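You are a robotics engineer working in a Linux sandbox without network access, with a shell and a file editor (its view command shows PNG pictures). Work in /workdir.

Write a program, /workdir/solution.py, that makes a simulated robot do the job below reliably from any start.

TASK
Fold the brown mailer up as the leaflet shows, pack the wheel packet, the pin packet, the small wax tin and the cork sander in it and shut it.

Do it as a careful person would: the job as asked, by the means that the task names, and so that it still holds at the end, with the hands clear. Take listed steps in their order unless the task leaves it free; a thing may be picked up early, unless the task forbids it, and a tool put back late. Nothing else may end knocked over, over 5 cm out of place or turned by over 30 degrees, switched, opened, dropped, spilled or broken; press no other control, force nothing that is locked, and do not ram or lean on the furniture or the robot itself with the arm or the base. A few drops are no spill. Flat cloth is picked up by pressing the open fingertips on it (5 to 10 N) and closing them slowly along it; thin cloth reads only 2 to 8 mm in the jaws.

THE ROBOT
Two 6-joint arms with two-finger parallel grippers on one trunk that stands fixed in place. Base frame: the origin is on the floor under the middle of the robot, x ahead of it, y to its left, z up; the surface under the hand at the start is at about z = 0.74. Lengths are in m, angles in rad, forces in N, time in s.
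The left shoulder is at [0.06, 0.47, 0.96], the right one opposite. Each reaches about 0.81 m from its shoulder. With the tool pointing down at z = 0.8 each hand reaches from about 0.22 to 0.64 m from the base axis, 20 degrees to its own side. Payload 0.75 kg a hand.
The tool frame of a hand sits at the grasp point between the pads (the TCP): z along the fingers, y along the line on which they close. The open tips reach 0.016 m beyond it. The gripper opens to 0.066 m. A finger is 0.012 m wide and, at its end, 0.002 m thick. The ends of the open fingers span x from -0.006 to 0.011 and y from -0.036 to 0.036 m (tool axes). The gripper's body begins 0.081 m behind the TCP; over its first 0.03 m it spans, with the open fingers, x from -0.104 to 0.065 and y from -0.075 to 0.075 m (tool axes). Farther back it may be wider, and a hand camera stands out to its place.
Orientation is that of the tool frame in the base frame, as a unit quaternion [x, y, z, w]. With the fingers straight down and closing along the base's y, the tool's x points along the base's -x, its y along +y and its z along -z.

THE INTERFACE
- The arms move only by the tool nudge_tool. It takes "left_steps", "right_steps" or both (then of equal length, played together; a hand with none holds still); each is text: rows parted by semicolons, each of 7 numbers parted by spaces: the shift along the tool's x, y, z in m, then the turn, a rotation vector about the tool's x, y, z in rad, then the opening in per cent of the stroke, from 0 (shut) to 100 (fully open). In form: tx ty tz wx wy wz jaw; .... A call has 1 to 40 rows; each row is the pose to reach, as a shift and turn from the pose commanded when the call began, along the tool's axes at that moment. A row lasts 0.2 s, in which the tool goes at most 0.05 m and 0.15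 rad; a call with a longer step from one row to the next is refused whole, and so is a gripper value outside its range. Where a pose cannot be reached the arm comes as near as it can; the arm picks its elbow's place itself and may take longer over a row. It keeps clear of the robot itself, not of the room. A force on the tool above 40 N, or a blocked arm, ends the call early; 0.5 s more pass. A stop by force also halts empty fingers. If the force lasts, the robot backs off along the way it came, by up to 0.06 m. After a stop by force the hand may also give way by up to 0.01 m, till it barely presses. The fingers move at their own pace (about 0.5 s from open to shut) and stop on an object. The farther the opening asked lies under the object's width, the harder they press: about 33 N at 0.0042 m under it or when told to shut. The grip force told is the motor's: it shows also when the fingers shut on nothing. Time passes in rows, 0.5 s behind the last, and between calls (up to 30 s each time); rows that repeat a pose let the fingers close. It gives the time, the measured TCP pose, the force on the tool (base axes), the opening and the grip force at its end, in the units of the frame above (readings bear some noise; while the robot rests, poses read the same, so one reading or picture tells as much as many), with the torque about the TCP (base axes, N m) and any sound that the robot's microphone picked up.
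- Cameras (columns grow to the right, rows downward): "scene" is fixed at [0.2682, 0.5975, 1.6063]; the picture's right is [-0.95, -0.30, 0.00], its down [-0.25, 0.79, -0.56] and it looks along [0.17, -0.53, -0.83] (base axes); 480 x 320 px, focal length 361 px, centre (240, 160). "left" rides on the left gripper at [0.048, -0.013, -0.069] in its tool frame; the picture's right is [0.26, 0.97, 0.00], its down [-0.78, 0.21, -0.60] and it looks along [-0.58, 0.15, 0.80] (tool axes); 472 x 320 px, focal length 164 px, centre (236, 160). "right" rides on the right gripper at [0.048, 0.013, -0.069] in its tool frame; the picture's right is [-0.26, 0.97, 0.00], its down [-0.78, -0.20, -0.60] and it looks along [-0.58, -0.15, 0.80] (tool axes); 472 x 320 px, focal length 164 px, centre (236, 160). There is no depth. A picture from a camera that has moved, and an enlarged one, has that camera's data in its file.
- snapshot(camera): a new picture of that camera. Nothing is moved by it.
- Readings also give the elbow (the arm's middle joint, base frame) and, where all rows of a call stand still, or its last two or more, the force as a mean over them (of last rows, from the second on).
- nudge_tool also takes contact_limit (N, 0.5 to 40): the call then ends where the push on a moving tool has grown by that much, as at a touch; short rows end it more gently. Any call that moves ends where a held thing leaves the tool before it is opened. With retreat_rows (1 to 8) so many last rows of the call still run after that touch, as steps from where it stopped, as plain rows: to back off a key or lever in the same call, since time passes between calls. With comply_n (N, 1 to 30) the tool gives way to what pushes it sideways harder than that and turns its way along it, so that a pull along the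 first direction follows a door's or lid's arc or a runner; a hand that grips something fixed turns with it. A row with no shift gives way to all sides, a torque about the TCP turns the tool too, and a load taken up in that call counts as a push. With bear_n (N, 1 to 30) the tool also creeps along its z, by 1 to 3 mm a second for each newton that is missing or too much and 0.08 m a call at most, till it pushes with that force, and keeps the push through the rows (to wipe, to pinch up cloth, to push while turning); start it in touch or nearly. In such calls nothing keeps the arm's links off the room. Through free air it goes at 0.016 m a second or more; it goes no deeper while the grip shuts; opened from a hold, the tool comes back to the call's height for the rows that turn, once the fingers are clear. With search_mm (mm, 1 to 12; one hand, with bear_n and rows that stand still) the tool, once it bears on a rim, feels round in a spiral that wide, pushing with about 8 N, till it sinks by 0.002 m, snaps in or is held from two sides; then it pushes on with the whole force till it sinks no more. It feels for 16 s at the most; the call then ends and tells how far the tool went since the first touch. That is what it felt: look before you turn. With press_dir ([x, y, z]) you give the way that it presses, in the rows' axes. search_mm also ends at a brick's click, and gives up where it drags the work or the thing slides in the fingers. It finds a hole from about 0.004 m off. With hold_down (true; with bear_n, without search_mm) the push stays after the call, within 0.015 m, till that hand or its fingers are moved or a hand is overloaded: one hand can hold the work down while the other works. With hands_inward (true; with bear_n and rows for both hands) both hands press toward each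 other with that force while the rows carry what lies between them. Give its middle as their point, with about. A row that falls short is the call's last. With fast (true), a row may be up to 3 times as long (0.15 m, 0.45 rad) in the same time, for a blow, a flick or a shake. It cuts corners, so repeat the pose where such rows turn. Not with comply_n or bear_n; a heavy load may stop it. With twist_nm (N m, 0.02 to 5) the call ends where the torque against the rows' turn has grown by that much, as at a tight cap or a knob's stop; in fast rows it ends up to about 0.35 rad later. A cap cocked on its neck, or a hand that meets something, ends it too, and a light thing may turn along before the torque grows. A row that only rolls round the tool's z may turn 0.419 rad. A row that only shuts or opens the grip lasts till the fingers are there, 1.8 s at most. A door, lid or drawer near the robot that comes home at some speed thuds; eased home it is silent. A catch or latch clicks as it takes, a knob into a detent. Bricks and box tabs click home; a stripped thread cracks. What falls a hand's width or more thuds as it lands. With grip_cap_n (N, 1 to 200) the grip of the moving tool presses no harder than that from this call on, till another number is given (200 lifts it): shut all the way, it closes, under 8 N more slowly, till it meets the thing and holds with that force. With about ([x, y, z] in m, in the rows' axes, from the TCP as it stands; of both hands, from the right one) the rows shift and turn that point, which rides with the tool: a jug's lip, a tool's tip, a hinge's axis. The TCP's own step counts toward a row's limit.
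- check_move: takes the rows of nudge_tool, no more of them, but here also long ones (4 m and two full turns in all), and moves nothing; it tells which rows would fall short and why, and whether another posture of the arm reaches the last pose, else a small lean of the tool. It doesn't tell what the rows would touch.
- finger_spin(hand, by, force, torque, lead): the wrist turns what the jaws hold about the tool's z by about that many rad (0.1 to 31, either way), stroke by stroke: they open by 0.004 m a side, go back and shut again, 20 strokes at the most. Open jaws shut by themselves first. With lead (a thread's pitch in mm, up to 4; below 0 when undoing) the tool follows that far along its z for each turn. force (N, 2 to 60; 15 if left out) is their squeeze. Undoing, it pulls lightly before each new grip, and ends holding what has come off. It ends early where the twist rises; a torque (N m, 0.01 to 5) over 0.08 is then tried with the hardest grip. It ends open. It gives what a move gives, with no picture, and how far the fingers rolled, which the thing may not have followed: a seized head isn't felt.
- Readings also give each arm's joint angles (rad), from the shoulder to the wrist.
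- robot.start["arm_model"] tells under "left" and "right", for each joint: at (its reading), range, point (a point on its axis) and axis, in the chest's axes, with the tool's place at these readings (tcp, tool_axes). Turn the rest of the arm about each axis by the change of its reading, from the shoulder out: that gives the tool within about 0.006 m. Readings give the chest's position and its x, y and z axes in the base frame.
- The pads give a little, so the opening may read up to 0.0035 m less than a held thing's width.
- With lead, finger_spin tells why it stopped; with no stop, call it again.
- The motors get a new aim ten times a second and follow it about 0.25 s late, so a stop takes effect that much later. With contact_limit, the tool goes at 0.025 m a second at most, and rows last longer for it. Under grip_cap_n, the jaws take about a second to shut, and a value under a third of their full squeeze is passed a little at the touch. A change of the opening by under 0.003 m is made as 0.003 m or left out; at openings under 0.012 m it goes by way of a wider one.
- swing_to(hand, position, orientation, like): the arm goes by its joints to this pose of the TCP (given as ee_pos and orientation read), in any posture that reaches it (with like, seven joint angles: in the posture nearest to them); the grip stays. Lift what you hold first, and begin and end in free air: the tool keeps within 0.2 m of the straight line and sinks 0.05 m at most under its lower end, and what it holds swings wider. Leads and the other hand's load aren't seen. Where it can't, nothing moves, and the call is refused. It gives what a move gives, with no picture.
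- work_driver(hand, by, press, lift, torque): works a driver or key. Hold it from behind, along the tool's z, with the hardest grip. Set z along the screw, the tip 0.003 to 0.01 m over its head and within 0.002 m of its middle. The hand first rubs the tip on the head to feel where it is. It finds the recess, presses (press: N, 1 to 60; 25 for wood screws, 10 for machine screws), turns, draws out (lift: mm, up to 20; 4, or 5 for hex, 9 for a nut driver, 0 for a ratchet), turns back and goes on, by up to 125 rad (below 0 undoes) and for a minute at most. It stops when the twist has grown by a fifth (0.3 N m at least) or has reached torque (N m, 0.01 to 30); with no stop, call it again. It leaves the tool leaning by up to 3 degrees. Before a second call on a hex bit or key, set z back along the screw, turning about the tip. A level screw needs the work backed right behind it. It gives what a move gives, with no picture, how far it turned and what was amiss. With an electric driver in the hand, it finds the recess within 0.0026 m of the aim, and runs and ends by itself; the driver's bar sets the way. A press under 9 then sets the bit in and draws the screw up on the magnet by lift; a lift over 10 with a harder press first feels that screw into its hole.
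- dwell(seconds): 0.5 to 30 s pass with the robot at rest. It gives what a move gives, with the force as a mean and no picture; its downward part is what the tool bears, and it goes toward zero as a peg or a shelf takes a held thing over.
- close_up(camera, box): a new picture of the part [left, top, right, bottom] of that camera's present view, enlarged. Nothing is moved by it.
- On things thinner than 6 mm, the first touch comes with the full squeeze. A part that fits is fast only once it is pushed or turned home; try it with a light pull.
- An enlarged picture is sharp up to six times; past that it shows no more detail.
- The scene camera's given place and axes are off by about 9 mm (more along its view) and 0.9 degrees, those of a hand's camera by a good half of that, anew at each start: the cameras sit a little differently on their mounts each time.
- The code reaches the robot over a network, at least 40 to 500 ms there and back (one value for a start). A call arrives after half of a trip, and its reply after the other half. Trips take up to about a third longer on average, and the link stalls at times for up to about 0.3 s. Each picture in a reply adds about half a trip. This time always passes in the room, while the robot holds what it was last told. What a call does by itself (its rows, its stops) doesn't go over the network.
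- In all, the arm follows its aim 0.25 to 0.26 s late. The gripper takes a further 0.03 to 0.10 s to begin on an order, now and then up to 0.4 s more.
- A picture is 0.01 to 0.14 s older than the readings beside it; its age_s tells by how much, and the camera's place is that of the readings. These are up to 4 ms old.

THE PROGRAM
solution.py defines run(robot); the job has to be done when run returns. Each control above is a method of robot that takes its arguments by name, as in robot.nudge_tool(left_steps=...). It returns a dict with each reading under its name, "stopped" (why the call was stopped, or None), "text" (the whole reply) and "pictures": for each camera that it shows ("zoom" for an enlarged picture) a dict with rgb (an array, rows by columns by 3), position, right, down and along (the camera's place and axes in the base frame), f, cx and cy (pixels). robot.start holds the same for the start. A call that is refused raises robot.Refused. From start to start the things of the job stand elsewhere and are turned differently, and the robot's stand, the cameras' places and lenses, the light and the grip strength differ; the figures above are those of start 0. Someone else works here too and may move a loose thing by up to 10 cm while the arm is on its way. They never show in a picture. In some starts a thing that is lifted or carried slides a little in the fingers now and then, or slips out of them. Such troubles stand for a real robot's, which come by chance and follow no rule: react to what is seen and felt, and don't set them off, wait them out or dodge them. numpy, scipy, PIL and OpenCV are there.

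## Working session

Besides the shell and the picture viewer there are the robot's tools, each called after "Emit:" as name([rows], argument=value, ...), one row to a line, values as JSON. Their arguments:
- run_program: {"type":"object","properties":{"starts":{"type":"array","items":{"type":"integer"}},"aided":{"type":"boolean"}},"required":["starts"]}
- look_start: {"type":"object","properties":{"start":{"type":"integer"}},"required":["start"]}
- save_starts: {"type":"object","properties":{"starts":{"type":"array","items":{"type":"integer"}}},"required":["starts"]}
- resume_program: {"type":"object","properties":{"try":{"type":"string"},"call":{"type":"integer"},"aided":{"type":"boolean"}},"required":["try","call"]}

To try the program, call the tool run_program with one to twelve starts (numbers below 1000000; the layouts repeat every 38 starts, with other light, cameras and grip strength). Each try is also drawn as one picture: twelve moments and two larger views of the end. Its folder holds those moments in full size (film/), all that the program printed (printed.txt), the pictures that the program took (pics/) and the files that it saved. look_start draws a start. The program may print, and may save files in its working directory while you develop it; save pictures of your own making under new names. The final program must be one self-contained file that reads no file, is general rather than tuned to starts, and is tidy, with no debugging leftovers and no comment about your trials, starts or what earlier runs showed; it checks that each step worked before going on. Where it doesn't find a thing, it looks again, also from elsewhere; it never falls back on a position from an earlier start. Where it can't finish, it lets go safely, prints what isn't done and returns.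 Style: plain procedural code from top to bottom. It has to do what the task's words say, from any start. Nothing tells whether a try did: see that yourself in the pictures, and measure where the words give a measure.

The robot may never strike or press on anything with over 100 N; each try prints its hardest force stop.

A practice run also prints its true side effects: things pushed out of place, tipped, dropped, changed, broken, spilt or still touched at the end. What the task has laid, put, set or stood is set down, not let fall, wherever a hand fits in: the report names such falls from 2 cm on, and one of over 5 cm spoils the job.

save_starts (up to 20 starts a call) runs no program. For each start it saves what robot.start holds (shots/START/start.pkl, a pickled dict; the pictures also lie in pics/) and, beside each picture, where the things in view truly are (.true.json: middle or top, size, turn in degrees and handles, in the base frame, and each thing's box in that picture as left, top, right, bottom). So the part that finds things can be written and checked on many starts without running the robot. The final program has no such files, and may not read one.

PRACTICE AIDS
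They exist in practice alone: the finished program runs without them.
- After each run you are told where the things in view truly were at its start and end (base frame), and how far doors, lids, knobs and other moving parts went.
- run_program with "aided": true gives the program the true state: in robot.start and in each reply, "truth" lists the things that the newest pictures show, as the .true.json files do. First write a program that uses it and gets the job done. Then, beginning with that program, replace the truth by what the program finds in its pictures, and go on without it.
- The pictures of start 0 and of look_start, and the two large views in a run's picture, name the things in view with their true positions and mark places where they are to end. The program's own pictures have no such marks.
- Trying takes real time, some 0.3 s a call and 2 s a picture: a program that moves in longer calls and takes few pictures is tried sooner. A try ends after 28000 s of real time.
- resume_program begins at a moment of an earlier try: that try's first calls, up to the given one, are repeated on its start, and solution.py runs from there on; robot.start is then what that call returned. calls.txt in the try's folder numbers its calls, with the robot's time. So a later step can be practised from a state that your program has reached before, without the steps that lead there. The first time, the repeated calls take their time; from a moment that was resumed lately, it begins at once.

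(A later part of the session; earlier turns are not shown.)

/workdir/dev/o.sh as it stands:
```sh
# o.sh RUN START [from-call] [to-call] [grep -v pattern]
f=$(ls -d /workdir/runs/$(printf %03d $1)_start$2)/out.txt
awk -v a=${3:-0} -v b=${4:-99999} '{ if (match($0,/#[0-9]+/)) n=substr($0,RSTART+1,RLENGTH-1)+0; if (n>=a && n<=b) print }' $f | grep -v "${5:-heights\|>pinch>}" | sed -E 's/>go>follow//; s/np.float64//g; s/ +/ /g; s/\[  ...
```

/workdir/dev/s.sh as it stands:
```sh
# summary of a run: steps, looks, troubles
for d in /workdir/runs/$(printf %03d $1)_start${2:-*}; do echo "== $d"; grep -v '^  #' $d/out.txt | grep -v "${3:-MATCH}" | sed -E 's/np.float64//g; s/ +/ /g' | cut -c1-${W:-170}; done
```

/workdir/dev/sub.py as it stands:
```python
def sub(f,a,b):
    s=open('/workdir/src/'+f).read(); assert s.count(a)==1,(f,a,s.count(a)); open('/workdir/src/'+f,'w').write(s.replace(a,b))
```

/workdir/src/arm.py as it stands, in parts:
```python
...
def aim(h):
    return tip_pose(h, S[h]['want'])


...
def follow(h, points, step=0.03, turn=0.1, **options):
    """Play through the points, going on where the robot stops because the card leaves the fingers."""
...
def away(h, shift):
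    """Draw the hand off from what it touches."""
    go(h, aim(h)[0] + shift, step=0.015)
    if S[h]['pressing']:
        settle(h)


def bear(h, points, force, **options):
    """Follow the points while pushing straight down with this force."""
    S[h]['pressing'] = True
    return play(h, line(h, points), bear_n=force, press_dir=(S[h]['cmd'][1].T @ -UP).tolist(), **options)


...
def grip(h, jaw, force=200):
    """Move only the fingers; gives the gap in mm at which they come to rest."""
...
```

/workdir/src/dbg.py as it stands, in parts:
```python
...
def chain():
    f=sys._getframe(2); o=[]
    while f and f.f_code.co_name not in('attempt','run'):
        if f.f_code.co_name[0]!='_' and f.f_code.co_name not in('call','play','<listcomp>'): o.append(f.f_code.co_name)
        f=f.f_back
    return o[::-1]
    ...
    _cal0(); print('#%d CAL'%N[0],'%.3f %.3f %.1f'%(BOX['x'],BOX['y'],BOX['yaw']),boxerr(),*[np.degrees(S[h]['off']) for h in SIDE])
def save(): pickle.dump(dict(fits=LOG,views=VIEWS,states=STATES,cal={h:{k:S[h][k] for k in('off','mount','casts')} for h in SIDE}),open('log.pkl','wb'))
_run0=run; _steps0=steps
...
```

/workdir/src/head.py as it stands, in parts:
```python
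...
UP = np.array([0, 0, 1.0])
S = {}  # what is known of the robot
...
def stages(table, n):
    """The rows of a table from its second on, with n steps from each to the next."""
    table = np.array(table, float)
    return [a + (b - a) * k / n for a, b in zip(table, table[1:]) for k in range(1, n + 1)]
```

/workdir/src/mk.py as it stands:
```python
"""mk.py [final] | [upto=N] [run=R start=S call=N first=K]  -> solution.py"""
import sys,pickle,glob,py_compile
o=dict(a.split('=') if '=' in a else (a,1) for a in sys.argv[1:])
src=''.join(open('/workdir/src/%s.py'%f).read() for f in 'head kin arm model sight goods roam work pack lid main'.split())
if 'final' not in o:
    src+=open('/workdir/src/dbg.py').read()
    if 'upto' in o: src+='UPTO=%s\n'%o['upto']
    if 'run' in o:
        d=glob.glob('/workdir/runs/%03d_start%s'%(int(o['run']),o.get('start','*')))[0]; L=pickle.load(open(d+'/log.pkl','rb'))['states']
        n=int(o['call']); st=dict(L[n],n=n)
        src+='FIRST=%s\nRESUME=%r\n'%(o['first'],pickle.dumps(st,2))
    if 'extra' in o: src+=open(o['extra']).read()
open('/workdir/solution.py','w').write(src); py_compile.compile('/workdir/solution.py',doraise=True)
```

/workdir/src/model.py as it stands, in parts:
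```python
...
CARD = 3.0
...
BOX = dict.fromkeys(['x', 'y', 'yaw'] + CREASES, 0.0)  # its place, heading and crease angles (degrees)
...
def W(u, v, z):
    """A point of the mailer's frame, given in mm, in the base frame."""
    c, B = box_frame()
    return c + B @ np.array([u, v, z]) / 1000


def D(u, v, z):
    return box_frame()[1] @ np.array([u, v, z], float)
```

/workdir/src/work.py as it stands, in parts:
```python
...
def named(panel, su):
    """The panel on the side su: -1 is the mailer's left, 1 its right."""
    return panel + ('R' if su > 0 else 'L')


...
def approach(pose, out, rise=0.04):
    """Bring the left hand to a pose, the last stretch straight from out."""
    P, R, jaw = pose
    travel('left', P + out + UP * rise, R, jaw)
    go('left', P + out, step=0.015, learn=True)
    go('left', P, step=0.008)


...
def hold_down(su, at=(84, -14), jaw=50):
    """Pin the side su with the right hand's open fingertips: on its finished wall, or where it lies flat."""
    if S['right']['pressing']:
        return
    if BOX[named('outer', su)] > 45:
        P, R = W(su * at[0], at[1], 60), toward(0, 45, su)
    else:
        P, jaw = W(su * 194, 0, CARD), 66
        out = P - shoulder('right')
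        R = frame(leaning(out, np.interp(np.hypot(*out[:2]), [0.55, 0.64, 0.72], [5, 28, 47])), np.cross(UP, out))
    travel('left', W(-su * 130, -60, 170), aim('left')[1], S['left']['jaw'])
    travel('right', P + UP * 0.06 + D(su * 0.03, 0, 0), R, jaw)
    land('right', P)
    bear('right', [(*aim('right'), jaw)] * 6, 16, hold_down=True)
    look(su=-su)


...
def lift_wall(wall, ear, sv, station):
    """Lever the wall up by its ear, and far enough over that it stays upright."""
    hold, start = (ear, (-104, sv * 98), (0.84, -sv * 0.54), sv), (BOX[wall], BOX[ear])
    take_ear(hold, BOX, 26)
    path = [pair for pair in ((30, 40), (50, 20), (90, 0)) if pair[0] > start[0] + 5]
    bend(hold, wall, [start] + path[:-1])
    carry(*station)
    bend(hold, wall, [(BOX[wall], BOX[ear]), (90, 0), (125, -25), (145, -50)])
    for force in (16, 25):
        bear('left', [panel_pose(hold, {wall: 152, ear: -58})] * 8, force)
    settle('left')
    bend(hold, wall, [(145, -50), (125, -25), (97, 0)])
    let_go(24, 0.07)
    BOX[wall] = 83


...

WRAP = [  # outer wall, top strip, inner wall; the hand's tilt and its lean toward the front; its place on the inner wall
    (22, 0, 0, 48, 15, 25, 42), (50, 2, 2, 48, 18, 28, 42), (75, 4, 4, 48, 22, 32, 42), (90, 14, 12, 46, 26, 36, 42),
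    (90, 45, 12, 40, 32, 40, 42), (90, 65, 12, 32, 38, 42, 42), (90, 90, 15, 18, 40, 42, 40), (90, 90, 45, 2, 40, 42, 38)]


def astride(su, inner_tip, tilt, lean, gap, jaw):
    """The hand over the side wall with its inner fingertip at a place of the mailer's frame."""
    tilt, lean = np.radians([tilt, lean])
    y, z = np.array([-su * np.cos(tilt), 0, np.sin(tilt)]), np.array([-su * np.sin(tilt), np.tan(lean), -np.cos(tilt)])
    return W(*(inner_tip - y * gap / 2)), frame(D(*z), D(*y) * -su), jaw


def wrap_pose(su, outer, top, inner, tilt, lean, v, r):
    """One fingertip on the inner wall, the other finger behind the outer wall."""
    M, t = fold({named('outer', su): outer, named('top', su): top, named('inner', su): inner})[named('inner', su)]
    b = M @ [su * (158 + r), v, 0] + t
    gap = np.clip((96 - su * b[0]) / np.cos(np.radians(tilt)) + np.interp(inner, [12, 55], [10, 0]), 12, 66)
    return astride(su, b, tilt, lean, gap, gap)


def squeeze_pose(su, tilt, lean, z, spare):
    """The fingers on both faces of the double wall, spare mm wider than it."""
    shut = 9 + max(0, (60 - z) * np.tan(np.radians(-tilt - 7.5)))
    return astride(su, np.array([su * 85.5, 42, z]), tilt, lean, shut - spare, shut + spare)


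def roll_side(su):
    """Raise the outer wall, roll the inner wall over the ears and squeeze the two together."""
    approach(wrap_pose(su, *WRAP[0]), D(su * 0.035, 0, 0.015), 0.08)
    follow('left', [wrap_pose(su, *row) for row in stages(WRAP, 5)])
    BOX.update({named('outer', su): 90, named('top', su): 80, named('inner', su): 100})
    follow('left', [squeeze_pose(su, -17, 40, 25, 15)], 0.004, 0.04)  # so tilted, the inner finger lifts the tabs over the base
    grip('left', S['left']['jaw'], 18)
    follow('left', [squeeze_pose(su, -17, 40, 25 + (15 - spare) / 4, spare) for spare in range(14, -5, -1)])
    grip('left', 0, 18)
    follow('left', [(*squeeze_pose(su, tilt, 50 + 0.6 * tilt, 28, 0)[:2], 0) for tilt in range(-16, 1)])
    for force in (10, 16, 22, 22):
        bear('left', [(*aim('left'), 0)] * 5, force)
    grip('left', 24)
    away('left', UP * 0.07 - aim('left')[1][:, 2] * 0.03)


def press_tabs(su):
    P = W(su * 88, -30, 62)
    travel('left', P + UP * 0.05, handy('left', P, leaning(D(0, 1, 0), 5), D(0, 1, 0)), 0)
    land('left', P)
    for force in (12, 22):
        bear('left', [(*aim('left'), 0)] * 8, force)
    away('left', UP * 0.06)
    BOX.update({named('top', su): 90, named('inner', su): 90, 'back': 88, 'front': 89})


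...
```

Emit:
run_program(starts=[36,28], aided=true)

```text
start 36: the program ran to its end; ended at 814 s after 412 calls; force stops 0; side effects: none; picture: runs/066_start36/film.png
truly, at the start (base frame, m): brown mailer middle [0.33, 0.13, 0.741], turned -84.0 degrees; wheel packet middle [0.423, -0.206, 0.765], turned -6.0 degrees; brown mailer inside top [0.334, 0.13, 0.743], turned -84.0 degrees; pin packet middle [0.421, -0.278, 0.765], turned 7.0 degrees; small wax tin middle [0.329, -0.206, 0.765], turned -90.0 degrees; cork sander middle [0.329, -0.278, 0.765], turned -12.0 degrees; goods board middle [0.375, -0.24, 0.748], turned -90.0 degrees; brown mailer right outer wall middle [0.343, 0.008, 0.741], turned to -0.0 degrees (shut 90.0, open 0.0); brown mailer right back ear middle [0.426, 0.024, 0.741], turned to 0.0 degrees (shut 90.0, open 0.0); brown mailer back wall middle [0.416, 0.139, 0.741], turned to -0.0 degrees (shut 90.0, open 0.0); brown mailer right wall top middle [0.346, -0.024, 0.741], turned to 0.0 degrees (shut 90.0, open 0.0); brown mailer right front ear middle [0.258, 0.007, 0.741], turned to -0.0 degrees (shut 90.0, open 0.0); brown mailer front wall middle [0.246, 0.121, 0.741], turned to 0.0 degrees (shut 90.0, open 0.0); brown mailer right inner wall middle [0.35, -0.056, 0.741], turned to 0.0 degrees (shut 90.0, open 0.0); brown mailer right lid wing middle [0.51, 0.045, 0.741], turned to 0.0 degrees (shut 90.0, open 0.0); brown mailer lid middle [0.499, 0.147, 0.741], turned to -0.0 degrees (shut 90.0, open 0.0)
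truly, at the end (base frame, m): brown mailer middle [0.411, 0.362, 0.742], turned -123.0 degrees; wheel packet middle [0.423, -0.206, 0.765], turned -6.0 degrees; brown mailer inside top [0.415, 0.359, 0.743], turned -123.0 degrees; pin packet middle [0.421, -0.278, 0.765], turned 7.0 degrees; small wax tin middle [0.329, -0.206, 0.765], turned -90.0 degrees; cork sander middle [0.329, -0.278, 0.765], turned -12.0 degrees; goods board middle [0.375, -0.24, 0.748], turned -90.0 degrees; brown mailer left front ear middle [0.434, 0.458, 0.77], turned to 82.9 degrees (shut 90.0, open 0.0); brown mailer left inner wall middle [0.506, 0.508, 0.788], turned to 1.0 degrees (shut 90.0, open 0.0); brown mailer left wall top middle [0.491, 0.485, 0.772], turned to 1.0 degrees (shut 90.0, open 0.0); brown mailer front wall middle [0.363, 0.393, 0.77], turned to 87.6 degrees (shut 90.0, open 0.0); brown mailer left outer wall middle [0.476, 0.461, 0.756], turned to 29.1 degrees (shut 90.0, open 0.0); brown mailer left lid wing middle [0.544, 0.399, 0.85], turned to 0.0 degrees (shut 90.0, open 0.0); brown mailer left back ear middle [0.498, 0.418, 0.775], turned to 78.8 degrees (shut 90.0, open 0.0); brown mailer tuck flap middle [0.508, 0.299, 0.925], turned to -0.0 degrees (shut 90.0, open 0.0); brown mailer lid middle [0.488, 0.312, 0.849], turned to -0.1 degrees (shut 90.0, open 0.0)
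truly, parts that move: brown mailer right outer wall turns from 90 (shut) to 0 (open) degrees: -0 at the start, -0 to 4.4 on the way, 0 at the end; brown mailer right back ear turns from 90 (shut) to 0 (open) degrees: 0 at the start, -6.5 to 0.5 on the way, -5.2 at the end; brown mailer back wall turns from 90 (shut) to 0 (open) degrees: -0 at the start, -0.4 to 145.4 on the way, 72.3 at the end; brown mailer right wall top turns from 90 (shut) to 0 (open) degrees: 0 at the start, -0.3 to 0.6 on the way, -0.2 at the end; brown mailer right front ear turns from 90 (shut) to 0 (open) degrees: -0 at the start, -43.1 to 0.3 on the way, -18.5 at the end; brown mailer front wall turns from 90 (shut) to 0 (open) degrees: 0 at the start, -1 to 152.4 on the way, 87.6 at the end; brown mailer right inner wall turns from 90 (shut) to 0 (open) degrees: 0 at the start, 0 to 0.3 on the way, 0.2 at the end; brown mailer right lid wing turns from 90 (shut) to 0 (open) degrees: 0 at the start, 0 to 0.4 on the way, 0.3 at the end
Trouble: stopped in row 23 (left hand): the arm was blocked; the commanded pose is now the measured one
Trouble: stopped in row 18 (left hand): the arm was blocked; the commanded pose is now the measured one
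Trouble: the right hand felt nothing where the mailer should be
Not done: roll the left inner wall over

start 28: the program ran to its end; ended at 927 s after 507 calls; force stops 0; side effects: none; picture: runs/066_start28/film.png
truly, at the start (base frame, m): brown mailer middle [0.343, 0.082, 0.741], turned -127.0 degrees; wheel packet middle [0.423, -0.213, 0.765], turned -54.0 degrees; brown mailer inside top [0.346, 0.08, 0.743], turned -127.0 degrees; pin packet middle [0.369, -0.259, 0.765], turned -41.0 degrees; small wax tin middle [0.36, -0.143, 0.765], turned -138.0 degrees; cork sander middle [0.307, -0.191, 0.765], turned -60.0 degrees; goods board middle [0.366, -0.2, 0.748], turned -138.0 degrees; brown mailer back wall middle [0.412, 0.031, 0.741], turned to -0.0 degrees (shut 90.0, open 0.0); brown mailer right lid wing middle [0.419, -0.102, 0.741], turned to 0.0 degrees (shut 90.0, open 0.0); brown mailer front wall middle [0.275, 0.133, 0.741], turned to 0.0 degrees (shut 90.0, open 0.0); brown mailer right outer wall middle [0.27, -0.016, 0.741], turned to -0.0 degrees (shut 90.0, open 0.0); brown mailer right back ear middle [0.342, -0.06, 0.741], turned to 0.0 degrees (shut 90.0, open 0.0); brown mailer left outer wall middle [0.416, 0.18, 0.741], turned to -0.0 degrees (shut 90.0, open 0.0); brown mailer right wall top middle [0.251, -0.042, 0.741], turned to 0.0 degrees (shut 90.0, open 0.0); brown mailer left back ear middle [0.479, 0.124, 0.741], turned to 0.0 degrees (shut 90.0, open 0.0); brown mailer lid middle [0.479, -0.019, 0.741], turned to -0.0 degrees (shut 90.0, open 0.0)
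truly, at the end (base frame, m): brown mailer middle [0.424, 0.37, 0.742], turned -126.0 degrees; wheel packet middle [0.423, -0.213, 0.765], turned -54.0 degrees; brown mailer inside top [0.427, 0.367, 0.743], turned -126.0 degrees; pin packet middle [0.369, -0.259, 0.765], turned -41.0 degrees; small wax tin middle [0.36, -0.143, 0.765], turned -138.0 degrees; cork sander middle [0.307, -0.191, 0.765], turned -60.0 degrees; goods board middle [0.366, -0.2, 0.748], turned -138.0 degrees; brown mailer left front ear middle [0.451, 0.464, 0.77], turned to 85.2 degrees (shut 90.0, open 0.0); brown mailer left inner wall middle [0.501, 0.476, 0.793], turned to 72.4 degrees (shut 90.0, open 0.0); brown mailer front wall middle [0.377, 0.404, 0.77], turned to 87.0 degrees (shut 90.0, open 0.0); brown mailer left wall top middle [0.511, 0.49, 0.769], turned to 32.6 degrees (shut 90.0, open 0.0); brown mailer left lid wing middle [0.544, 0.41, 0.854], turned to -0.1 degrees (shut 90.0, open 0.0); brown mailer left outer wall middle [0.494, 0.467, 0.754], turned to 24.6 degrees (shut 90.0, open 0.0); brown mailer tuck flap middle [0.493, 0.32, 0.932], turned to -0.0 degrees (shut 90.0, open 0.0); brown mailer left back ear middle [0.508, 0.424, 0.773], turned to 81.4 degrees (shut 90.0, open 0.0); brown mailer lid middle [0.483, 0.327, 0.853], turned to -0.1 degrees (shut 90.0, open 0.0)
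truly, parts that move: brown mailer back wall turns from 90 (shut) to 0 (open) degrees: -0 at the start, -0.3 to 145.6 on the way, 81.4 at the end; brown mailer right lid wing turns from 90 (shut) to 0 (open) degrees: 0 at the start, 0 to 0 on the way, 0 at the end; brown mailer front wall turns from 90 (shut) to 0 (open) degrees: 0 at the start, 0 to 153.1 on the way, 87 at the end; brown mailer right outer wall turns from 90 (shut) to 0 (open) degrees: -0 at the start, -13.1 to 2.8 on the way, -0 at the end; brown mailer right back ear turns from 90 (shut) to 0 (open) degrees: 0 at the start, -7.4 to 0.5 on the way, -7.1 at the end; brown mailer left outer wall turns from 90 (shut) to 0 (open) degrees: -0 at the start, -0.1 to 90.5 on the way, 24.6 at the end; brown mailer right wall top turns from 90 (shut) to 0 (open) degrees: 0 at the start, -0.4 to 3.9 on the way, -0.1 at the end; brown mailer left back ear turns from 90 (shut) to 0 (open) degrees: 0 at the start, -52.2 to 146.4 on the way, 81.4 at the end
Trouble: the left arm cannot reach [0.6 0.5 0.9]
Trouble: the left arm cannot reach [0.6 0.5 0.9]
Trouble: the left arm cannot reach [0.6 0.5 0.9]
Not done: roll the left inner wall over
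```

```bash
cd /workdir && dev/s.sh 66 | grep -v "STEP raise\|STEP slide"; dev/o.sh 66 36 290 412 | grep -v LOOK
```

```text
== /workdir/runs/066_start28
#59 CAL 0.343 0.082 -126.5 | box 0 0 -0 y-1 t0 [-0.4 -0. -0.3 1.5 1. 1.9] [-0.1 0.2 -0.3 0.9 -0.7 1.4]
#76 LOOK ok (449, 2) 0.346 0.296 -120.1 | box -0 0 1 y0 t0 
#93 LOOK ok (361, 9) 0.304 0.327 -91.2 | box -0 1 1 y0 t0 
#120 LOOK ok (342, 3) 0.301 0.322 -90.7 | box 0 1 1 y-0 t0 earBL=17(14)
#146 LOOK ok (343, 4) 0.297 0.319 -89.9 | box 0 1 1 y-0 t0 earBL=28(25)
#162 LOOK ok (368, 10) 0.310 0.321 -88.8 | box 0 1 1 y-0 t0 earBL=61(59)
#187 LOOK ok (415, 7) 0.394 0.314 -104.5 | box 0 0 -0 y-1 t0 back=82(82) earBR=-7 earBL=3(6)
#214 LOOK ok (371, 3) 0.394 0.310 -104.7 | box -1 1 1 y-0 t0 earFL=11(14)
#241 LOOK ok (370, 3) 0.394 0.309 -104.0 | box -0 0 1 y-0 t0 earFL=23(27)
#257 LOOK ok (393, 2) 0.401 0.310 -112.0 | box -1 0 -0 y0 t0 earFL=57(59)
#281 LOOK ok (432, 15) 0.397 0.314 -114.4 | box -1 0 -0 y-1 t0 front=88(88) earFR=-19 earFL=-2(-2)
#281 STEP fold_ears -1
#300 LOOK ok (322, 6) 0.400 0.321 -114.2 | box -2 -0 1 y0 t0 
#318 LOOK ok (471, 9) 0.402 0.323 -114.7 | box -1 0 1 y-0 t0 earFL=86 earBL=81(81)
#318 STEP start_side -1 (0.405, 0.37, -123)
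#327 LOOK ok (480, 12) 0.400 0.319 -114.7 | box -2 -0 -0 y-0 t0 
#345 LOOK ok (398, 4) 0.408 0.369 -122.5 | box -2 1 -0 y-0 t0 outerL=35(33)
#345 STEP finish_side -1
#367 LOOK ok (362, 3) 0.409 0.369 -122.5 | box -2 0 1 y-1 t0 
#392 LOOK ok (417, 4) 0.408 0.373 -122.1 | box -2 1 1 y0 t0 back=81 outerL=53 topL=5(33) innerL=96(72)
#414 LOOK ok (410, 15) 0.414 0.369 -123.9 | box -1 -0 1 y-0 t0 back=81 outerL=34 topL=10(33) innerL=92(72)
#438 LOOK ok (461, 6) 0.423 0.369 -125.9 | box -2 0 1 y-0 t0 back=82 outerL=26 topL=13(33) innerL=90(72)
Trouble: the left arm cannot reach [0.6 0.5 0.9]
#450 LOOK ok (390, 4) 0.422 0.368 -125.6 | box -3 0 1 y-0 t0 topL=11(33) innerL=88(72)
#468 LOOK ok (458, 1) 0.423 0.369 -125.8 | box -1 0 1 y-0 t0 innerL=89(72)
Trouble: the left arm cannot reach [0.6 0.5 0.9]
#480 LOOK ok (394, 20) 0.422 0.368 -125.6 | box -3 0 1 y-0 t0 topL=5(33) innerL=94(72)
#499 LOOK ok (464, 1) 0.423 0.369 -125.7 | box -1 -0 1 y-0 t0 topR=-5(-0) innerL=94(72)
Trouble: the left arm cannot reach [0.6 0.5 0.9]
Not done: roll the left inner wall over
== /workdir/runs/066_start36
#60 CAL 0.329 0.135 -83.6 | box 5 0 -0 y-0 t0 [ 1.5 0.3 -0.1 -6.7 1.2 0.7] [-0.4 -0.1 0.2 2.1 -1. 0.2]
#77 LOOK ok (361, 2) 0.308 0.313 -86.7 | box 6 2 1 y-0 t0 
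#106 LOOK ok (384, 50) 0.310 0.312 -86.1 | box 6 2 1 y-1 t0 earBL=15(16)
#135 LOOK ok (390, 34) 0.309 0.303 -85.4 | box 6 2 1 y-1 t0 earBL=27(28)
#151 LOOK ok (344, 12) 0.308 0.318 -88.1 | box 6 3 1 y-1 t0 earBL=60(60)
#176 LOOK ok (424, 4) 0.390 0.317 -106.6 | box 7 4 -0 y-0 t0 back=83(82) earBR=-7 earBL=11(7)
#205 LOOK ok (362, 1) 0.391 0.317 -106.4 | box 7 5 -0 y-1 t0 earFL=14(15)
#234 LOOK ok (339, 1) 0.392 0.314 -105.9 | box 7 4 1 y-1 t0 earFL=30(28)
#250 LOOK ok (360, 1) 0.400 0.312 -112.2 | box 6 5 1 y-1 t0 earFL=61(60)
#274 LOOK ok (425, 12) 0.397 0.310 -113.3 | box 6 6 -0 y-1 t0 front=89(88) earFR=-19 earFL=-3(-1)
#274 STEP fold_ears -1
#287 LOOK ok (374, 11) 0.399 0.312 -113.3 | box 8 6 1 y-1 t0 
#305 LOOK ok (446, 15) 0.400 0.312 -113.7 | box 7 6 1 y-0 t0 earFL=85 earBL=81
#305 STEP start_side -1 (0.405, 0.37, -123)
#314 LOOK ok (447, 12) 0.398 0.310 -113.5 | box 6 6 -0 y-0 t0 
#331 LOOK ok (407, 1) 0.408 0.370 -122.4 | box 5 7 -0 y-1 t0 outerL=27(29)
#331 STEP finish_side -1
#344 LOOK ok (352, 7) 0.408 0.372 -122.8 | box 6 8 1 y-0 t0 
Trouble: stopped in row 23 (left hand): the arm was blocked; the commanded pose is now the measured one
#358 LOOK ok (338, 9) 0.408 0.370 -122.4 | box 5 7 1 y-1 t0 innerL=7(1)
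#375 LOOK ok (416, 10) 0.408 0.370 -122.5 | box 5 7 1 y-1 t0 innerL=7(1)
Trouble: stopped in row 18 (left hand): the arm was blocked; the commanded pose is now the measured one
#389 LOOK ok (352, 7) 0.408 0.370 -122.3 | box 6 7 1 y-1 t0 innerL=7(1)
Trouble: the right hand felt nothing where the mailer should be
Not done: roll the left inner wall over
 #290 approach l [-127.9 76.8 17.5] F-2,3,0 g0.0 | box 7 6 1 y-1 t0 
 #291 follow l [-61.7 36.6 24.4] F2,-3,2 g0.0 | box 6 7 1 y-1 t0 earBL=144 back=70 
 #292 follow l [-109.5 26.8 24.6] F3,-4,1 g0.0 | box 6 7 1 y-1 t0 earBL=80 
 #293 away l [-155.6 28.7 83.5] F1,0,-3 g0.0 | box 6 7 1 y-1 t0 
 #295 approach l [-86.7 -82.1 38.1] F-1,1,3 g58.0 | box 6 7 1 y-1 t0 
 #296 approach l [-89.2 -67.2 40.4] F0,-5,1 g58.0 | box 6 7 1 y-1 t0 front=90 
 #297 follow l [-63.6 -47.6 41.3] F0,5,0 g25.2 | box 6 7 1 y-1 t0 earFL=144 front=88 
 #298 follow l [-84.4 -48.7 40.7] F-1,3,-2 g59.9 | box 6 7 1 y-1 t0 earFL=84 
 #299 away l [-86.3 -47.2 111.7] F0,-1,-4 g59.9 | box 6 7 1 y-1 t0 
#305 STEP start_side -1 (0.405, 0.37, -123)
 #306 park>away r [199.8 -1.2 35.1] F-10,0,-3 g65.9 | box 9 5 -0 y-0 t0 
 #316 approach l [55.9 -59.2 73.7] F0,0,0 g40.0 | box 6 6 -0 y-0 t0 
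 #317 approach l [28.7 -57.4 44.3] F0,1,2 g40.0 | box 6 6 -0 y-0 t0 
 #318 pinch>grip l [28.3 -57.7 43.9] F0,0,2 g2.5 | box 6 7 -0 y-0 t0 
 #319 pinch>grip l [28.3 -57.7 43.9] F1,0,4 g2.5 | box 6 7 -0 y-0 t0 
 #320 lead l [-117.1 -55.4 132. ] F3,-5,3 g2.7 | box -74 10 95 y-6 t74 back=72 earFL=87 outerL=71 
 #321 lead l [31.8 -53.2 49. ] F-3,-4,3 g2.7 | box 5 11 8 y1 t4 outerR=4 earFL=83 
 #322 lead l [32.1 -51.6 47.5] F-2,-5,3 g2.7 | box 6 11 6 y1 t3 
 #323 carry l [-37.3 -75.8 45.7] F2,4,-3 g2.7 | box -52 -9 3 y-9 t1 outerR=1 
 #324 let_go>grip l [29.3 -54.9 45.5] F1,4,-3 g25.5 | box 3 9 -0 y0 t0 
 #325 let_go>away l [63.8 -51.6 84.9] F-2,-2,-2 g25.5 | box 3 9 -0 y0 t0 
 #326 look>gaze>travel l [-30.8 -121.5 219.7] F-2,3,1 g0.0 | box 3 9 -0 y0 t0 outerL=29 
#331 STEP finish_side -1
 #338 hold_down>bear r [184.4 -2. 9.1] F8,1,11 g65.9 | box 5 7 1 y-1 t0 
 #346 roll_side>approach>travel l [-223.5 -28.4 168.4] F-7,4,-1 g12.0 | box 6 8 1 y-0 t0 the arm was blocked; the commanded pose is now the measured o
Trouble: the arm was blocked; the commanded pose is now the measured one
 #350 draw_back>grip r [178.6 -0.2 9.3] F1,0,6 g65.9 | box 6 8 -0 y-0 t0 
 #351 draw_back>away r [215.1 10. 64.7] F-11,-2,-3 g65.9 | box 6 8 1 y-0 t0 
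 #369 hold_down>bear r [183.9 -2. 9.2] F7,1,12 g65.9 | box 5 7 1 y-1 t0 
 #377 roll_side>approach>travel l [-222. -30.5 164.7] F-4,2,-1 g12.0 | box 5 7 1 y-1 t0 the arm was blocked; the commanded pose is now the measured on
Trouble: the arm was blocked; the commanded pose is now the measured one
 #381 draw_back>grip r [176.6 -1.8 9.5] F1,0,6 g65.9 | box 5 7 -0 y-1 t0 
 #382 draw_back>away r [214.9 7.1 65.2] F-10,-1,-3 g65.9 | box 5 7 1 y-1 t0 
Trouble: the right hand felt nothing where the mailer should be
 #408 draw_back>grip r [187. -3.7 9. ] F0,0,6 g65.9 | box 6 7 -0 y-1 t0 
 #409 draw_back>away r [222.2 4. 65.9] F-10,-3,-3 g65.9 | box 6 7 1 y-1 t0 
Not done: roll the left inner wall over
```

```bash
cd /workdir && W=190 dev/o.sh 66 28 345 414 | grep -v LOOK; grep -n "" runs/058_start36/out.txt | sed -n 1,22p | cut -c1-220
```

```text
#345 STEP finish_side -1
 #361 hold_down>bear r [182.6 -1.9 6.3] F7,1,13 g66.0 | box -2 1 1 y-0 t0 
 #370 roll_side>approach l [-233.7 25.7 50.3] F9,-6,2 g12.0 | box -2 0 1 y-1 t0 
 #371 roll_side>approach l [-198.7 25. 40.4] F-8,6,-2 g12.0 | box -2 0 1 y-1 t0 
 #372 roll_side>follow l [-79.8 46.1 41.6] F-1,2,1 g40.3 | box -2 1 -0 y-1 t0 earBL=89 innerL=85 topL=51 outerL=88 earFL=89 
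 #373 roll_side>follow l [-83.6 49.3 35.7] F7,-3,20 g31.6 | box -3 2 -0 y-2 t0 innerL=111 topL=43 
 #374 roll_side>grip l [-83.7 49.3 35.6] F5,-4,18 g31.7 | box -3 2 -0 y-2 t0 
 #375 roll_side>follow l [-89.4 49.3 36.1] F7,-2,-2 g23.3 | box -4 2 1 y-2 t0 innerL=116 topL=49 back=79 
 #376 roll_side>grip l [-90. 49.4 36.5] F6,0,-2 g22.0 | box -4 2 1 y-2 t0 
 #377 roll_side>grip l [-92.3 49.6 37.7] F5,0,-2 g16.0 | box -5 3 1 y-2 t0 innerL=123 topL=51 outerL=90 
 #378 roll_side>grip l [-92.4 49.9 38.1] F4,0,-2 g15.6 | box -5 3 1 y-2 t0 
 #379 roll_side>follow l [-92. 49.1 35.2] F4,-2,8 g8.2 | box -5 2 -0 y-1 t0 innerL=120 topL=59 back=81 
 #380 roll_side>bear l [-92.1 49.1 35. ] F-1,5,11 g8.3 | box -5 2 -0 y-1 t0 
 #381 roll_side>bear l [-92.3 49.3 34.4] F2,0,18 g8.3 | box -5 2 1 y-1 t0 
 #382 roll_side>bear l [-92.4 49.6 31.4] F3,0,22 g8.4 | box -5 2 1 y-1 t0 innerL=119 topL=61 
 #383 roll_side>bear l [-92.5 50.4 29.6] F7,-8,22 g8.5 | box -5 2 1 y-1 t0 
 #384 roll_side>grip l [-95.2 49.2 27.5] F6,-7,24 g24.6 | box -5 2 1 y-1 t0 innerL=113 topL=59 outerR=-2 
 #385 roll_side>away l [-91.5 19.2 90.7] F-3,2,-4 g24.5 | box -5 -2 1 y0 t0 innerL=72 topL=33 earBL=82 outerR=-0 outerL=52 earFL=85 
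 #387 look>gaze>travel l [-45.6 -146. 203.4] F-4,1,-1 g0.0 | box -5 -2 1 y0 t0 front=81 
 #394 roll_side>approach l [-231.5 25.1 48.5] F9,-5,2 g12.0 | box -2 1 1 y0 t0 
 #395 roll_side>approach l [-198.4 26.2 40.7] F-8,5,-4 g12.0 | box -2 1 1 y0 t0 
 #396 roll_side>follow l [-93. 51.1 57.4] F-7,1,10 g40.6 | box -2 5 1 y-2 t0 earBL=78 innerL=78 outerL=32 topL=46 
 #397 roll_side>follow l [-103.2 51.4 47.6] F-10,1,16 g31.6 | box -2 5 1 y-2 t0 outerL=25 topL=48 earFL=71 
 #398 roll_side>grip l [-103.1 51.4 47.5] F-10,1,17 g31.7 | box -2 5 1 y-2 t0 
 #399 roll_side>follow l [-104. 51.7 50.8] F-1,-2,4 g23.5 | box -1 6 2 y-2 t1 innerR=2 earBL=73 innerL=74 topL=52 earFL=78 outerR=-3 
 #400 roll_side>grip l [-104.1 51.8 51. ] F-1,-2,4 g23.4 | box -1 6 2 y-2 t1 
 #401 roll_side>follow l [-106.9 53.1 51.5] F-1,-7,21 g23.3 | box -1 7 6 y-2 t3 innerR=6 earBL=67 innerL=69 topR=4 outerL=21 topL=57 outerR=-13 
 #402 roll_side>bear l [-103.7 51.6 54.9] F-9,4,15 g20.5 | box -1 7 6 y-2 t3 earBL=77 outerL=25 
 #403 roll_side>bear l [-103.4 51.2 55.2] F-6,3,19 g19.8 | box -1 7 6 y-2 t3 
 #404 roll_side>bear l [-104.8 51.4 54.3] F-4,-1,23 g20.0 | box -1 7 6 y-2 t3 earBL=73 
 #405 roll_side>bear l [-105.5 51.6 53.9] F-4,-3,26 g20.3 | box -1 7 6 y-2 t3 earBL=71 outerL=23 
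 #406 roll_side>grip l [-91. 42.3 26.4] F-1,0,7 g24.2 | box -0 6 1 y-2 t0 earBL=88 innerR=0 innerL=114 outerL=14 topR=-0 earFL=88 topL=55 outerR=-0 back=85 
 #407 roll_side>away l [-90.8 19.2 117.4] F-3,4,-3 g24.2 | box -0 6 1 y-2 t0 innerL=72 earFL=85 earBL=81 topL=33 
 #409 look>gaze>travel l [-48.1 -146. 204.2] F-4,2,-2 g0.0 | box -0 6 1 y-2 t0 front=84 back=81 
1:#13 held r [-78.2 -15.3  60.1] F [-8.  4. 13.] g50.3 | box [ 0. -2.  1.] 76.0 0 back=89 earFR=88 front=90 innerR=1 outerL=90 topL=94 topR=1 wingL=1
2:#19 behind l [198.   22.7  36.4] F [ 4. -6. -3.] g11.5 | box [ 2. -0.  1.] 76.0 0 back=89 earBR=85 earFR=88 front=90 innerR=2 outerL=90 outerR=32 topR=2 wingL=1
3:#20 wrapped l [80.6 41.1 33.7] F [4. 6. 3.] g38.6 | box [ 2. -0.  1.] 76.0 0 back=89 earBR=90 earFR=90 front=90 innerR=32 outerL=90 outerR=90 topR=99 wingL=1
4:move cut short: stopped in row 4 (left hand): the held thing left the tool; the commanded pose is now the measured one
5:#22 tilted l [90.  37.4 32.2] F [7. 9. 3.] g30.2 | box [ 3. -2.  2.] 75.0 1 back=89 earBR=90 earFR=90 front=90 innerR=57 outerL=90 outerR=90 topR=99 wingL=1
6:#24 closed l [97.5 37.5 39.5] F [ 1. -9. -4.] g12.7 | box [ 4. -2.  4.] 75.0 2 back=89 earBR=90 earFR=90 front=90 innerR=111 outerL=90 outerR=90 topR=69 wingL=1
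7:#26 squeezed l [97.6 37.5 39.6] F [ 2. -8. -5.] g12.7 | box [ 4. -2.  4.] 75.0 2 back=89 earBR=90 earFR=90 front=90 innerR=111 outerL=90 outerR=90 topR=69 wingL=1
8:#27 level l [96.9 37.7 34.5] F [6. 8. 2.] g8.3 | box [ 2. -4.  1.] 75.0 0 back=89 earBR=90 earFR=90 front=90 innerR=115 outerL=90 outerR=90 topR=65 wingL=1
9:#28 bear l [96.9 37.6 34.3] F [ 9. 11. 13.] g8.3 | box [ 2. -4.  1.] 75.0 0 back=89 earBR=90 earFR=90 front=90 innerR=114 outerL=90 outerR=90 topR=66 wingL=1
10:#29 bear l [96.8 37.5 33.6] F [ 8. -5. 20.] g8.5 | box [ 2. -4.  1.] 75.0 0 back=89 earBR=90 earFR=90 front=90 innerR=110 outerL=90 outerR=90 topR=70 wingL=1
11:#30 bear l [96.7 37.5 33.2] F [ 8. -2. 21.] g8.5 | box [ 2. -4.  1.] 75.0 0 back=89 earBR=90 earFR=90 front=90 innerR=108 outerL=90 outerR=90 topR=73 wingL=1
12:#31 bear l [96.7 37.8 32.5] F [ 8.  2. 23.] g8.5 | box [ 2. -4.  1.] 75.0 0 back=89 earBR=90 earFR=90 front=90 innerR=104 outerL=90 outerR=90 topR=76 wingL=1
13:#32 open l [90.3 40.8 19.8] F [3. 3. 7.] g23.8 | box [ 2. -4.  1.] 75.0 0 back=89 earBR=90 earFR=90 front=90 innerR=103 outerL=90 outerR=90 topR=76 wingL=1
14:#35 off l [ 89.9  17.5 108.3] F [ 0. -1.  1.] g23.7 | box [ 2. -5.  1.] 74.0 0 back=89 earBR=90 earFR=90 front=90 innerR=100 outerL=90 outerR=90 topR=79 wingL=1
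15:   SOUND heard: click, click
16:#41 press 12 l [ 86.7 -34.2  59.7] F [ 2.  9. 13.] g0.0 | box [ 3. -5.  1.] 74.0 0 back=89 earBR=90 earFR=90 front=90 innerR=91 outerL=90 outerR=90 topR=89 wingL=1
17:#42 press 22 l [ 82.9 -44.6  56.5] F [ 1.  5. 17.] g0.0 | box [ 3. -8.  1.] 72.0 0 back=89 earBR=90 earFR=90 front=90 innerR=86 outerL=90 outerR=90 topR=94 wingL=1
18:#45 off l [ 86.4 -30.8  82.7] F [-1. -1.  2.] g0.0 | box [ 3. -8.  1.] 72.0 0 back=89 earBR=90 earFR=90 front=90 innerR=86 outerL=90 outerR=90 topR=93 wingL=1
```

```bash
cd /workdir && sed -n '/^def wrap(/,/^def /p' dev/steps.py dev/fold2.py | head -40; tail -32 runs/052_start36/solution.py | cut -c1-200; cut -c1-230 runs/052_start36/out.txt | tail -14
```

```text
def wrap(su, h='left'):
    P, R, j = wrap_pose(su, *WRAP[0])
    out = D(su * .05, 0, .015)
    via(h, P + out + UP * .12, R, j, su * 160); go(h, P + out, learn=True); S['angles'].update(chain(su, np.nan, 0, 0)); go(h, P, step=.015); rep('behind')
    S['angles'].update({k + 'LR'[su > 0]: np.nan for k in ('earF', 'earB')})
    follow(h, [wrap_pose(su, *r) for r in stages(WRAP[:6], 6)]); rep('over')
    for k in range(5,9): follow(h, [wrap_pose(su, *r) for r in stages(WRAP[k:k+2], 6)]); rep('wrapped')
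    grip(h, 0, 16); look('squeezed', su * 80)
    for f in (10, 16, 22, 22):
        bear(h, [(*aim(h), 0)] * 5, f); rep('bear')
    grip(h, 36); rep('open'); away(h, -aim(h)[1][:, 2] * .03 + UP * .07); settle(h); look('off', su * 80)
    S['angles'].update(chain(su, 90, 80, 100))


def press_top(su, h='left'):
    """The hand on the front wall while the box is tipped by a degrees over a side crease."""
    P, R, _ = panel_pose(('front', (-su * 30, -100), (su * 0.64, 0.77), sign), {'front': wall})
    M, pivot = rotv(D(0, su * np.radians(a), 0)), W(su * 93.3, 0, 1.5)
    return pivot + M @ (P - pivot) - UP * drop, M @ R, 0
def pic(u=-80): scenezoom(W(u,0,40),60)
def look(t):
    pic(); rep(t)
def wrap(su,h='left'):
    P,R,j=wrap_pose(su,*WRAP[0])
    out=D(su*.05,0,.015)
    swing(h,P+out+UP*.12,R,j); go(h,P+out,learn=True); S['angles'].update(chain(su,np.nan,0,0)); go(h,P,step=.015); rep('behind')
    for k in range(len(WRAP)-1):
        pts=[wrap_pose(su,*r) for r in stages(WRAP[k:k+2],6)]
        if not play({h:line(h,pts)}): play({h:line(h,pts[-1:])})
        rep(str(WRAP[k+1]))
    grip(h,0); look('squeezed')
    grip(h,0,10); rep('cap')
    for f in (10,18,26,30,30):
        bear(h,[(*aim(h),0)]*5,f); rep('bear')
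    pic()
    grip(h,0); rep('squeezed'); settle(h)
    grip(h,36); rep('open'); away(h,-aim(h)[1][:,2]*.03+UP*.07); look('off')
def run(robot):
    setup(robot)
    try:
        S['angles']={'back':80,'front':88,'earBL':85,'earFL':85,**chain(-1,35,0,0)}
        h='left'; go(h,aim(h)[0]+UP*.1); swing(h,W(-150,-70,190),wrap_pose(-1,*WRAP[0])[1])
        hold_down((188,0)); snap('scene'); locate()
        wrap(-1)
    except Trouble as e: print('TROUBLE',e)
    finally:
        save()
move cut short: stopped in row 6 (left hand): the held thing left the tool; the commanded pose is now the measured one
#31 [ 90  72 100   0  50  42] l [-91.2  46.5  33.2] F [-2.  2.  2.] g14.8 | box [-2.  3.  2.] -123.0 0 back=82 earBL=89 earFL=89 innerL=94 outerL=89 topL=76 wingL=1
#34 squeezed l [-93.4  45.1  33.2] F [-4. -0.  2.] g8.5 | box [-1.  2.  2.] -123.0 0 back=83 earBL=90 earFL=90 innerL=111 outerL=90 topL=69 wingL=1
#35 cap l [-93.5  45.1  33.2] F [-4.  1.  2.] g8.8 | box [-1.  2.  2.] -123.0 0 back=83 earBL=90 earFL=90 innerL=111 outerL=90 topL=69 wingL=1
#36 bear l [-93.6  46.3  31. ] F [-3. -6. 13.] g8.8 | box [-1.  2.  1.] -123.0 0 back=83 earBL=90 earFL=90 innerL=111 outerL=90 topL=69 wingL=1
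#37 bear l [-93.7  47.9  25.2] F [-2. -6. 16.] g9.0 | box [-1.  2.  1.] -123.0 0 back=83 earBL=90 earFL=90 innerL=111 outerL=90 topL=69 wingL=1
#38 bear l [-93.4  52.7  23.1] F [  2. -14.  25.] g9.0 | box [-2.  5.  1.] -123.0 0 back=83 earBL=90 earFL=90 innerL=109 outerL=90 topL=71 wingL=1
move cut short: stopped in row 4 (left hand): the force on the tool passed its limit at 40 N (the readings are from after the stop); the commanded pose is now the measured one
#39 bear l [-93.3  53.4  23.6] F [  3. -17.  33.] g9.0 | box [-2.  5.  2.] -124.0 0 back=83 earBL=90 earFL=90 innerL=109 outerL=90 topL=71 wingL=1
move cut short: stopped in row 5 (left hand): the force on the tool passed its limit at 40 N (the readings are from after the stop); the commanded pose is now the measured one
#40 bear l [-94.2  62.1  28. ] F [  3. -11.  22.] g9.2 | box [-4. 12.  2.] -124.0 1 back=83 earBL=90 earFL=90 innerL=108 outerL=90 topL=72 wingL=1
#42 squeezed l [-94.2  62.   28.1] F [ 1. -3.  8.] g8.8 | box [-4. 12.  2.] -124.0 1 back=83 earBL=90 earFL=90 innerL=108 outerL=90 topL=72 wingL=1
#44 open l [-94.2  62.   27.9] F [-0. -1.  7.] g23.8 | box [-3. 13.  1.] -125.0 0 back=83 earBL=90 earFL=90 innerL=106 outerL=90 topL=73 wingL=1
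#46 off l [-94.   36.2 113.3] F [-2.  4. -4.] g23.8 | box [-3. 13.  1.] -125.0 0 earBL=90 earBR=-10 earFL=90 innerL=106 outerL=90 topL=73 wingL=1
```

```bash
cd /workdir && grep "^#" runs/052_start36/out.txt | cut -c1-200 | sed -n 2,12p; sed -n '/^def wrap_pose/,/^def /p' dev/fold2.py
```

```text
#20 behind l [-193.5   24.8   35.3] F [-6.  6. -3.] g11.5 | box [0. 0. 2.] -122.0 0 earBL=82 earBR=-10 earFL=86 earFR=-21 innerL=1 outerL=34 topL=1
#21 [50  2  2 48 18 28] l [-163.8   28.6   77.5] F [-7.  5. -3.] g11.5 | box [0. 0. 4.] -122.0 1 earBL=82 earBR=-10 earFR=-21 innerL=2 outerL=53 outerR=1 topL=3 wingL=1
#22 [75  4  4 48 22 32] l [-122.3   32.    97.4] F [-5.  4. -2.] g11.3 | box [-1.  1.  5.] -122.0 2 earBL=86 earBR=-10 earFL=88 innerL=3 outerL=76 outerR=2 topL=4 wingL=1
#23 [90 14 12 46 26 36] l [-93.8  36.1  89.2] F [-6.  1.  0.] g38.5 | box [-1.  1.  6.] -122.0 3 earBL=90 earBR=-10 earFL=90 innerL=12 outerL=90 outerR=3 topL=14 wingL=1
#24 [90 45 12 40 32 40] l [-84.7  40.4  69.3] F [-6.  3. -2.] g60.1 | box [-1.  1.  1.] -122.0 0 earBL=92 earBR=-10 earFL=90 innerL=12 outerL=90 topL=44 wingL=1
#25 [90 65 15 32 38 42] l [-78.5  42.4  56.1] F [-4.  2. -1.] g63.3 | box [-1.  1.  1.] -122.0 0 back=80 earBL=94 earFL=90 innerL=14 outerL=90 topL=65 wingL=1
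#26 [90 75 30 20 43 42] l [-76.5  44.3  47.2] F [-4.  3. -1.] g55.6 | box [-1.  1.  1.] -122.0 0 back=81 earBL=95 earFL=90 innerL=26 outerL=90 topL=75 wingL=1
#27 [90 77 55  8 47 42] l [-79.2  44.9  39.4] F [-3.  1.  4.] g38.6 | box [-1.  1.  1.] -122.0 0 back=82 earBL=95 earFL=90 innerL=52 outerL=90 topL=76 wingL=1
#29 [90 75 80  0 50 42] l [-84.6  43.8  32.6] F [-3.  3.  1.] g26.2 | box [-1.  1.  1.] -122.0 0 back=82 earBL=93 earFL=90 innerL=77 outerL=90 topL=76 wingL=1
#31 [ 90  72 100   0  50  42] l [-91.2  46.5  33.2] F [-2.  2.  2.] g14.8 | box [-2.  3.  2.] -123.0 0 back=82 earBL=89 earFL=89 innerL=94 outerL=89 topL=76 wingL=1
#34 squeezed l [-93.4  45.1  33.2] F [-4. -0.  2.] g8.5 | box [-1.  2.  2.] -123.0 0 back=83 earBL=90 earFL=90 innerL=111 outerL=90 topL=69 wingL=1
def wrap_pose(su, outer, top, inner, tilt, lean, v, r):
    """One fingertip on the inner wall, the other finger behind the outer wall."""
    M, t = fold(chain(su, outer, top, inner))['inner' + 'LR'[su > 0]]
    b = M @ [su * (158 + r), v, 0] + t
    tilt, lean = np.radians([tilt, lean])
    y = np.array([-su * np.cos(tilt), 0, np.sin(tilt)])
    gap = np.clip((96 - su * b[0]) / np.cos(tilt) + np.interp(inner, [12, 55], [10, 0]), 12, 66)
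    z = np.array([-su * np.sin(tilt), np.tan(lean), -np.cos(tilt)])
    return W(*(b - y * gap / 2)), frame(D(*z), D(*y) * -su), gap / 0.66


def stages(table, n):
```

```bash
cd /workdir/dev && python3 - <<'EOF'
from sub import sub
s=open('../src/work.py').read()
a=s.index("WRAP = ["); b=s.index("def astride")
s=s[:a]+'''WRAP = [  # outer wall, top strip, inner wall; the hand's tilt and its lean toward the front; its place on the inner wall
    (22, 0, 0, 48, 15, 25, 42), (50, 2, 2, 48, 18, 28, 42), (75, 4, 4, 48, 22, 32, 42), (90, 14, 12, 46, 26, 36, 42),
    (90, 45, 12, 40, 32, 40, 42), (90, 65, 12, 32, 38, 42, 42)]
OVER_HIGH_EARS = [(90, 75, 30, 20, 43, 42, 37), (90, 75, 57, 8, 47, 42, 32), (90, 75, 80, 0, 50, 42, 28), (90, 72, 100, 0, 50, 42, 27)]
OVER_LOW_EARS = [(90, 90, 15, 18, 40, 42, 40), (90, 90, 45, 2, 40, 42, 38)]


'''+s[b:]
a=s.index("def roll_side"); b=s.index("def press_tabs")
s=s[:a]+'''def roll_side(su):
    """Raise the outer wall, roll the inner wall over the ears and squeeze the two together."""
    low = BOX[named('outer', -su)] > 45  # the other side, when finished, keeps the walls upright and the ears low
    approach(wrap_pose(su, *WRAP[0]), D(su * 0.035, 0, 0.015), 0.06)
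    follow('left', [wrap_pose(su, *row) for row in stages(WRAP + (OVER_LOW_EARS if low else OVER_HIGH_EARS), 5)])
    BOX.update({named('outer', su): 90, named('top', su): 80, named('inner', su): 100})
    if low:
        follow('left', [squeeze_pose(su, -17, 40, 25, 15)], 0.004, 0.04)  # so tilted, the inner finger lifts the tabs over the base
        grip('left', S['left']['jaw'], 18)
        follow('left', [squeeze_pose(su, -17, 40, 25 + (15 - spare) / 4, spare) for spare in range(14, -5, -1)])
        grip('left', 0, 18)
        follow('left', [(*squeeze_pose(su, tilt, 50 + 0.6 * tilt, 28, 0)[:2], 0) for tilt in range(-16, 1)])
    else:
        grip('left', 0, 16)
    for force in (10, 16, 22, 22):
        bear('left', [(*aim('left'), 0)] * 5, force)
    grip('left', 24)
    away('left', UP * 0.07 - aim('left')[1][:, 2] * 0.03)


'''+s[b:]
open('../src/work.py','w').write(s)
sub('main.py','(0.405, 0.37, -123)','(0.405, 0.31, -121)')
sub('work.py','W(su * 194, 0, CARD), 66','W(su * 188, 0, CARD), 66')
sub('work.py',"(ear, (-104, sv * 98), (0.84, -sv * 0.54), sv)","(ear, (-101, sv * 103), (0.86, -sv * 0.51), sv)")
sub('dbg.py','''def save():''','''FINE={}
_play0=play
def play(h,rows,**o):
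    n=next((FINE[c] for c in chain() if c in FINE),0) if 'bear_n' not in o and 'travel' not in chain() else 0
    if not n: return _play0(h,rows,**o)
    return all(_play0(h,rows[i:i+n],**o) for i in range(0,len(rows),n))
def save():''')
sub('mk.py',"    if 'extra' in o","    if 'fine' in o: src+='FINE=%r\\n'%{k.split(':')[0]:int(k.split(':')[1]) for k in o['fine'].split(',')}\n    if 'extra' in o")
EOF
cd .. && sed -i "s/f.f_code.co_name not in('call','play','<listcomp>')/f.f_code.co_name not in('call','play','<listcomp>','<genexpr>')/" src/dbg.py && python3 src/mk.py run=66 start=28 call=318 first=4 upto=6 fine=roll_side:5
```

```text
(no output)
```

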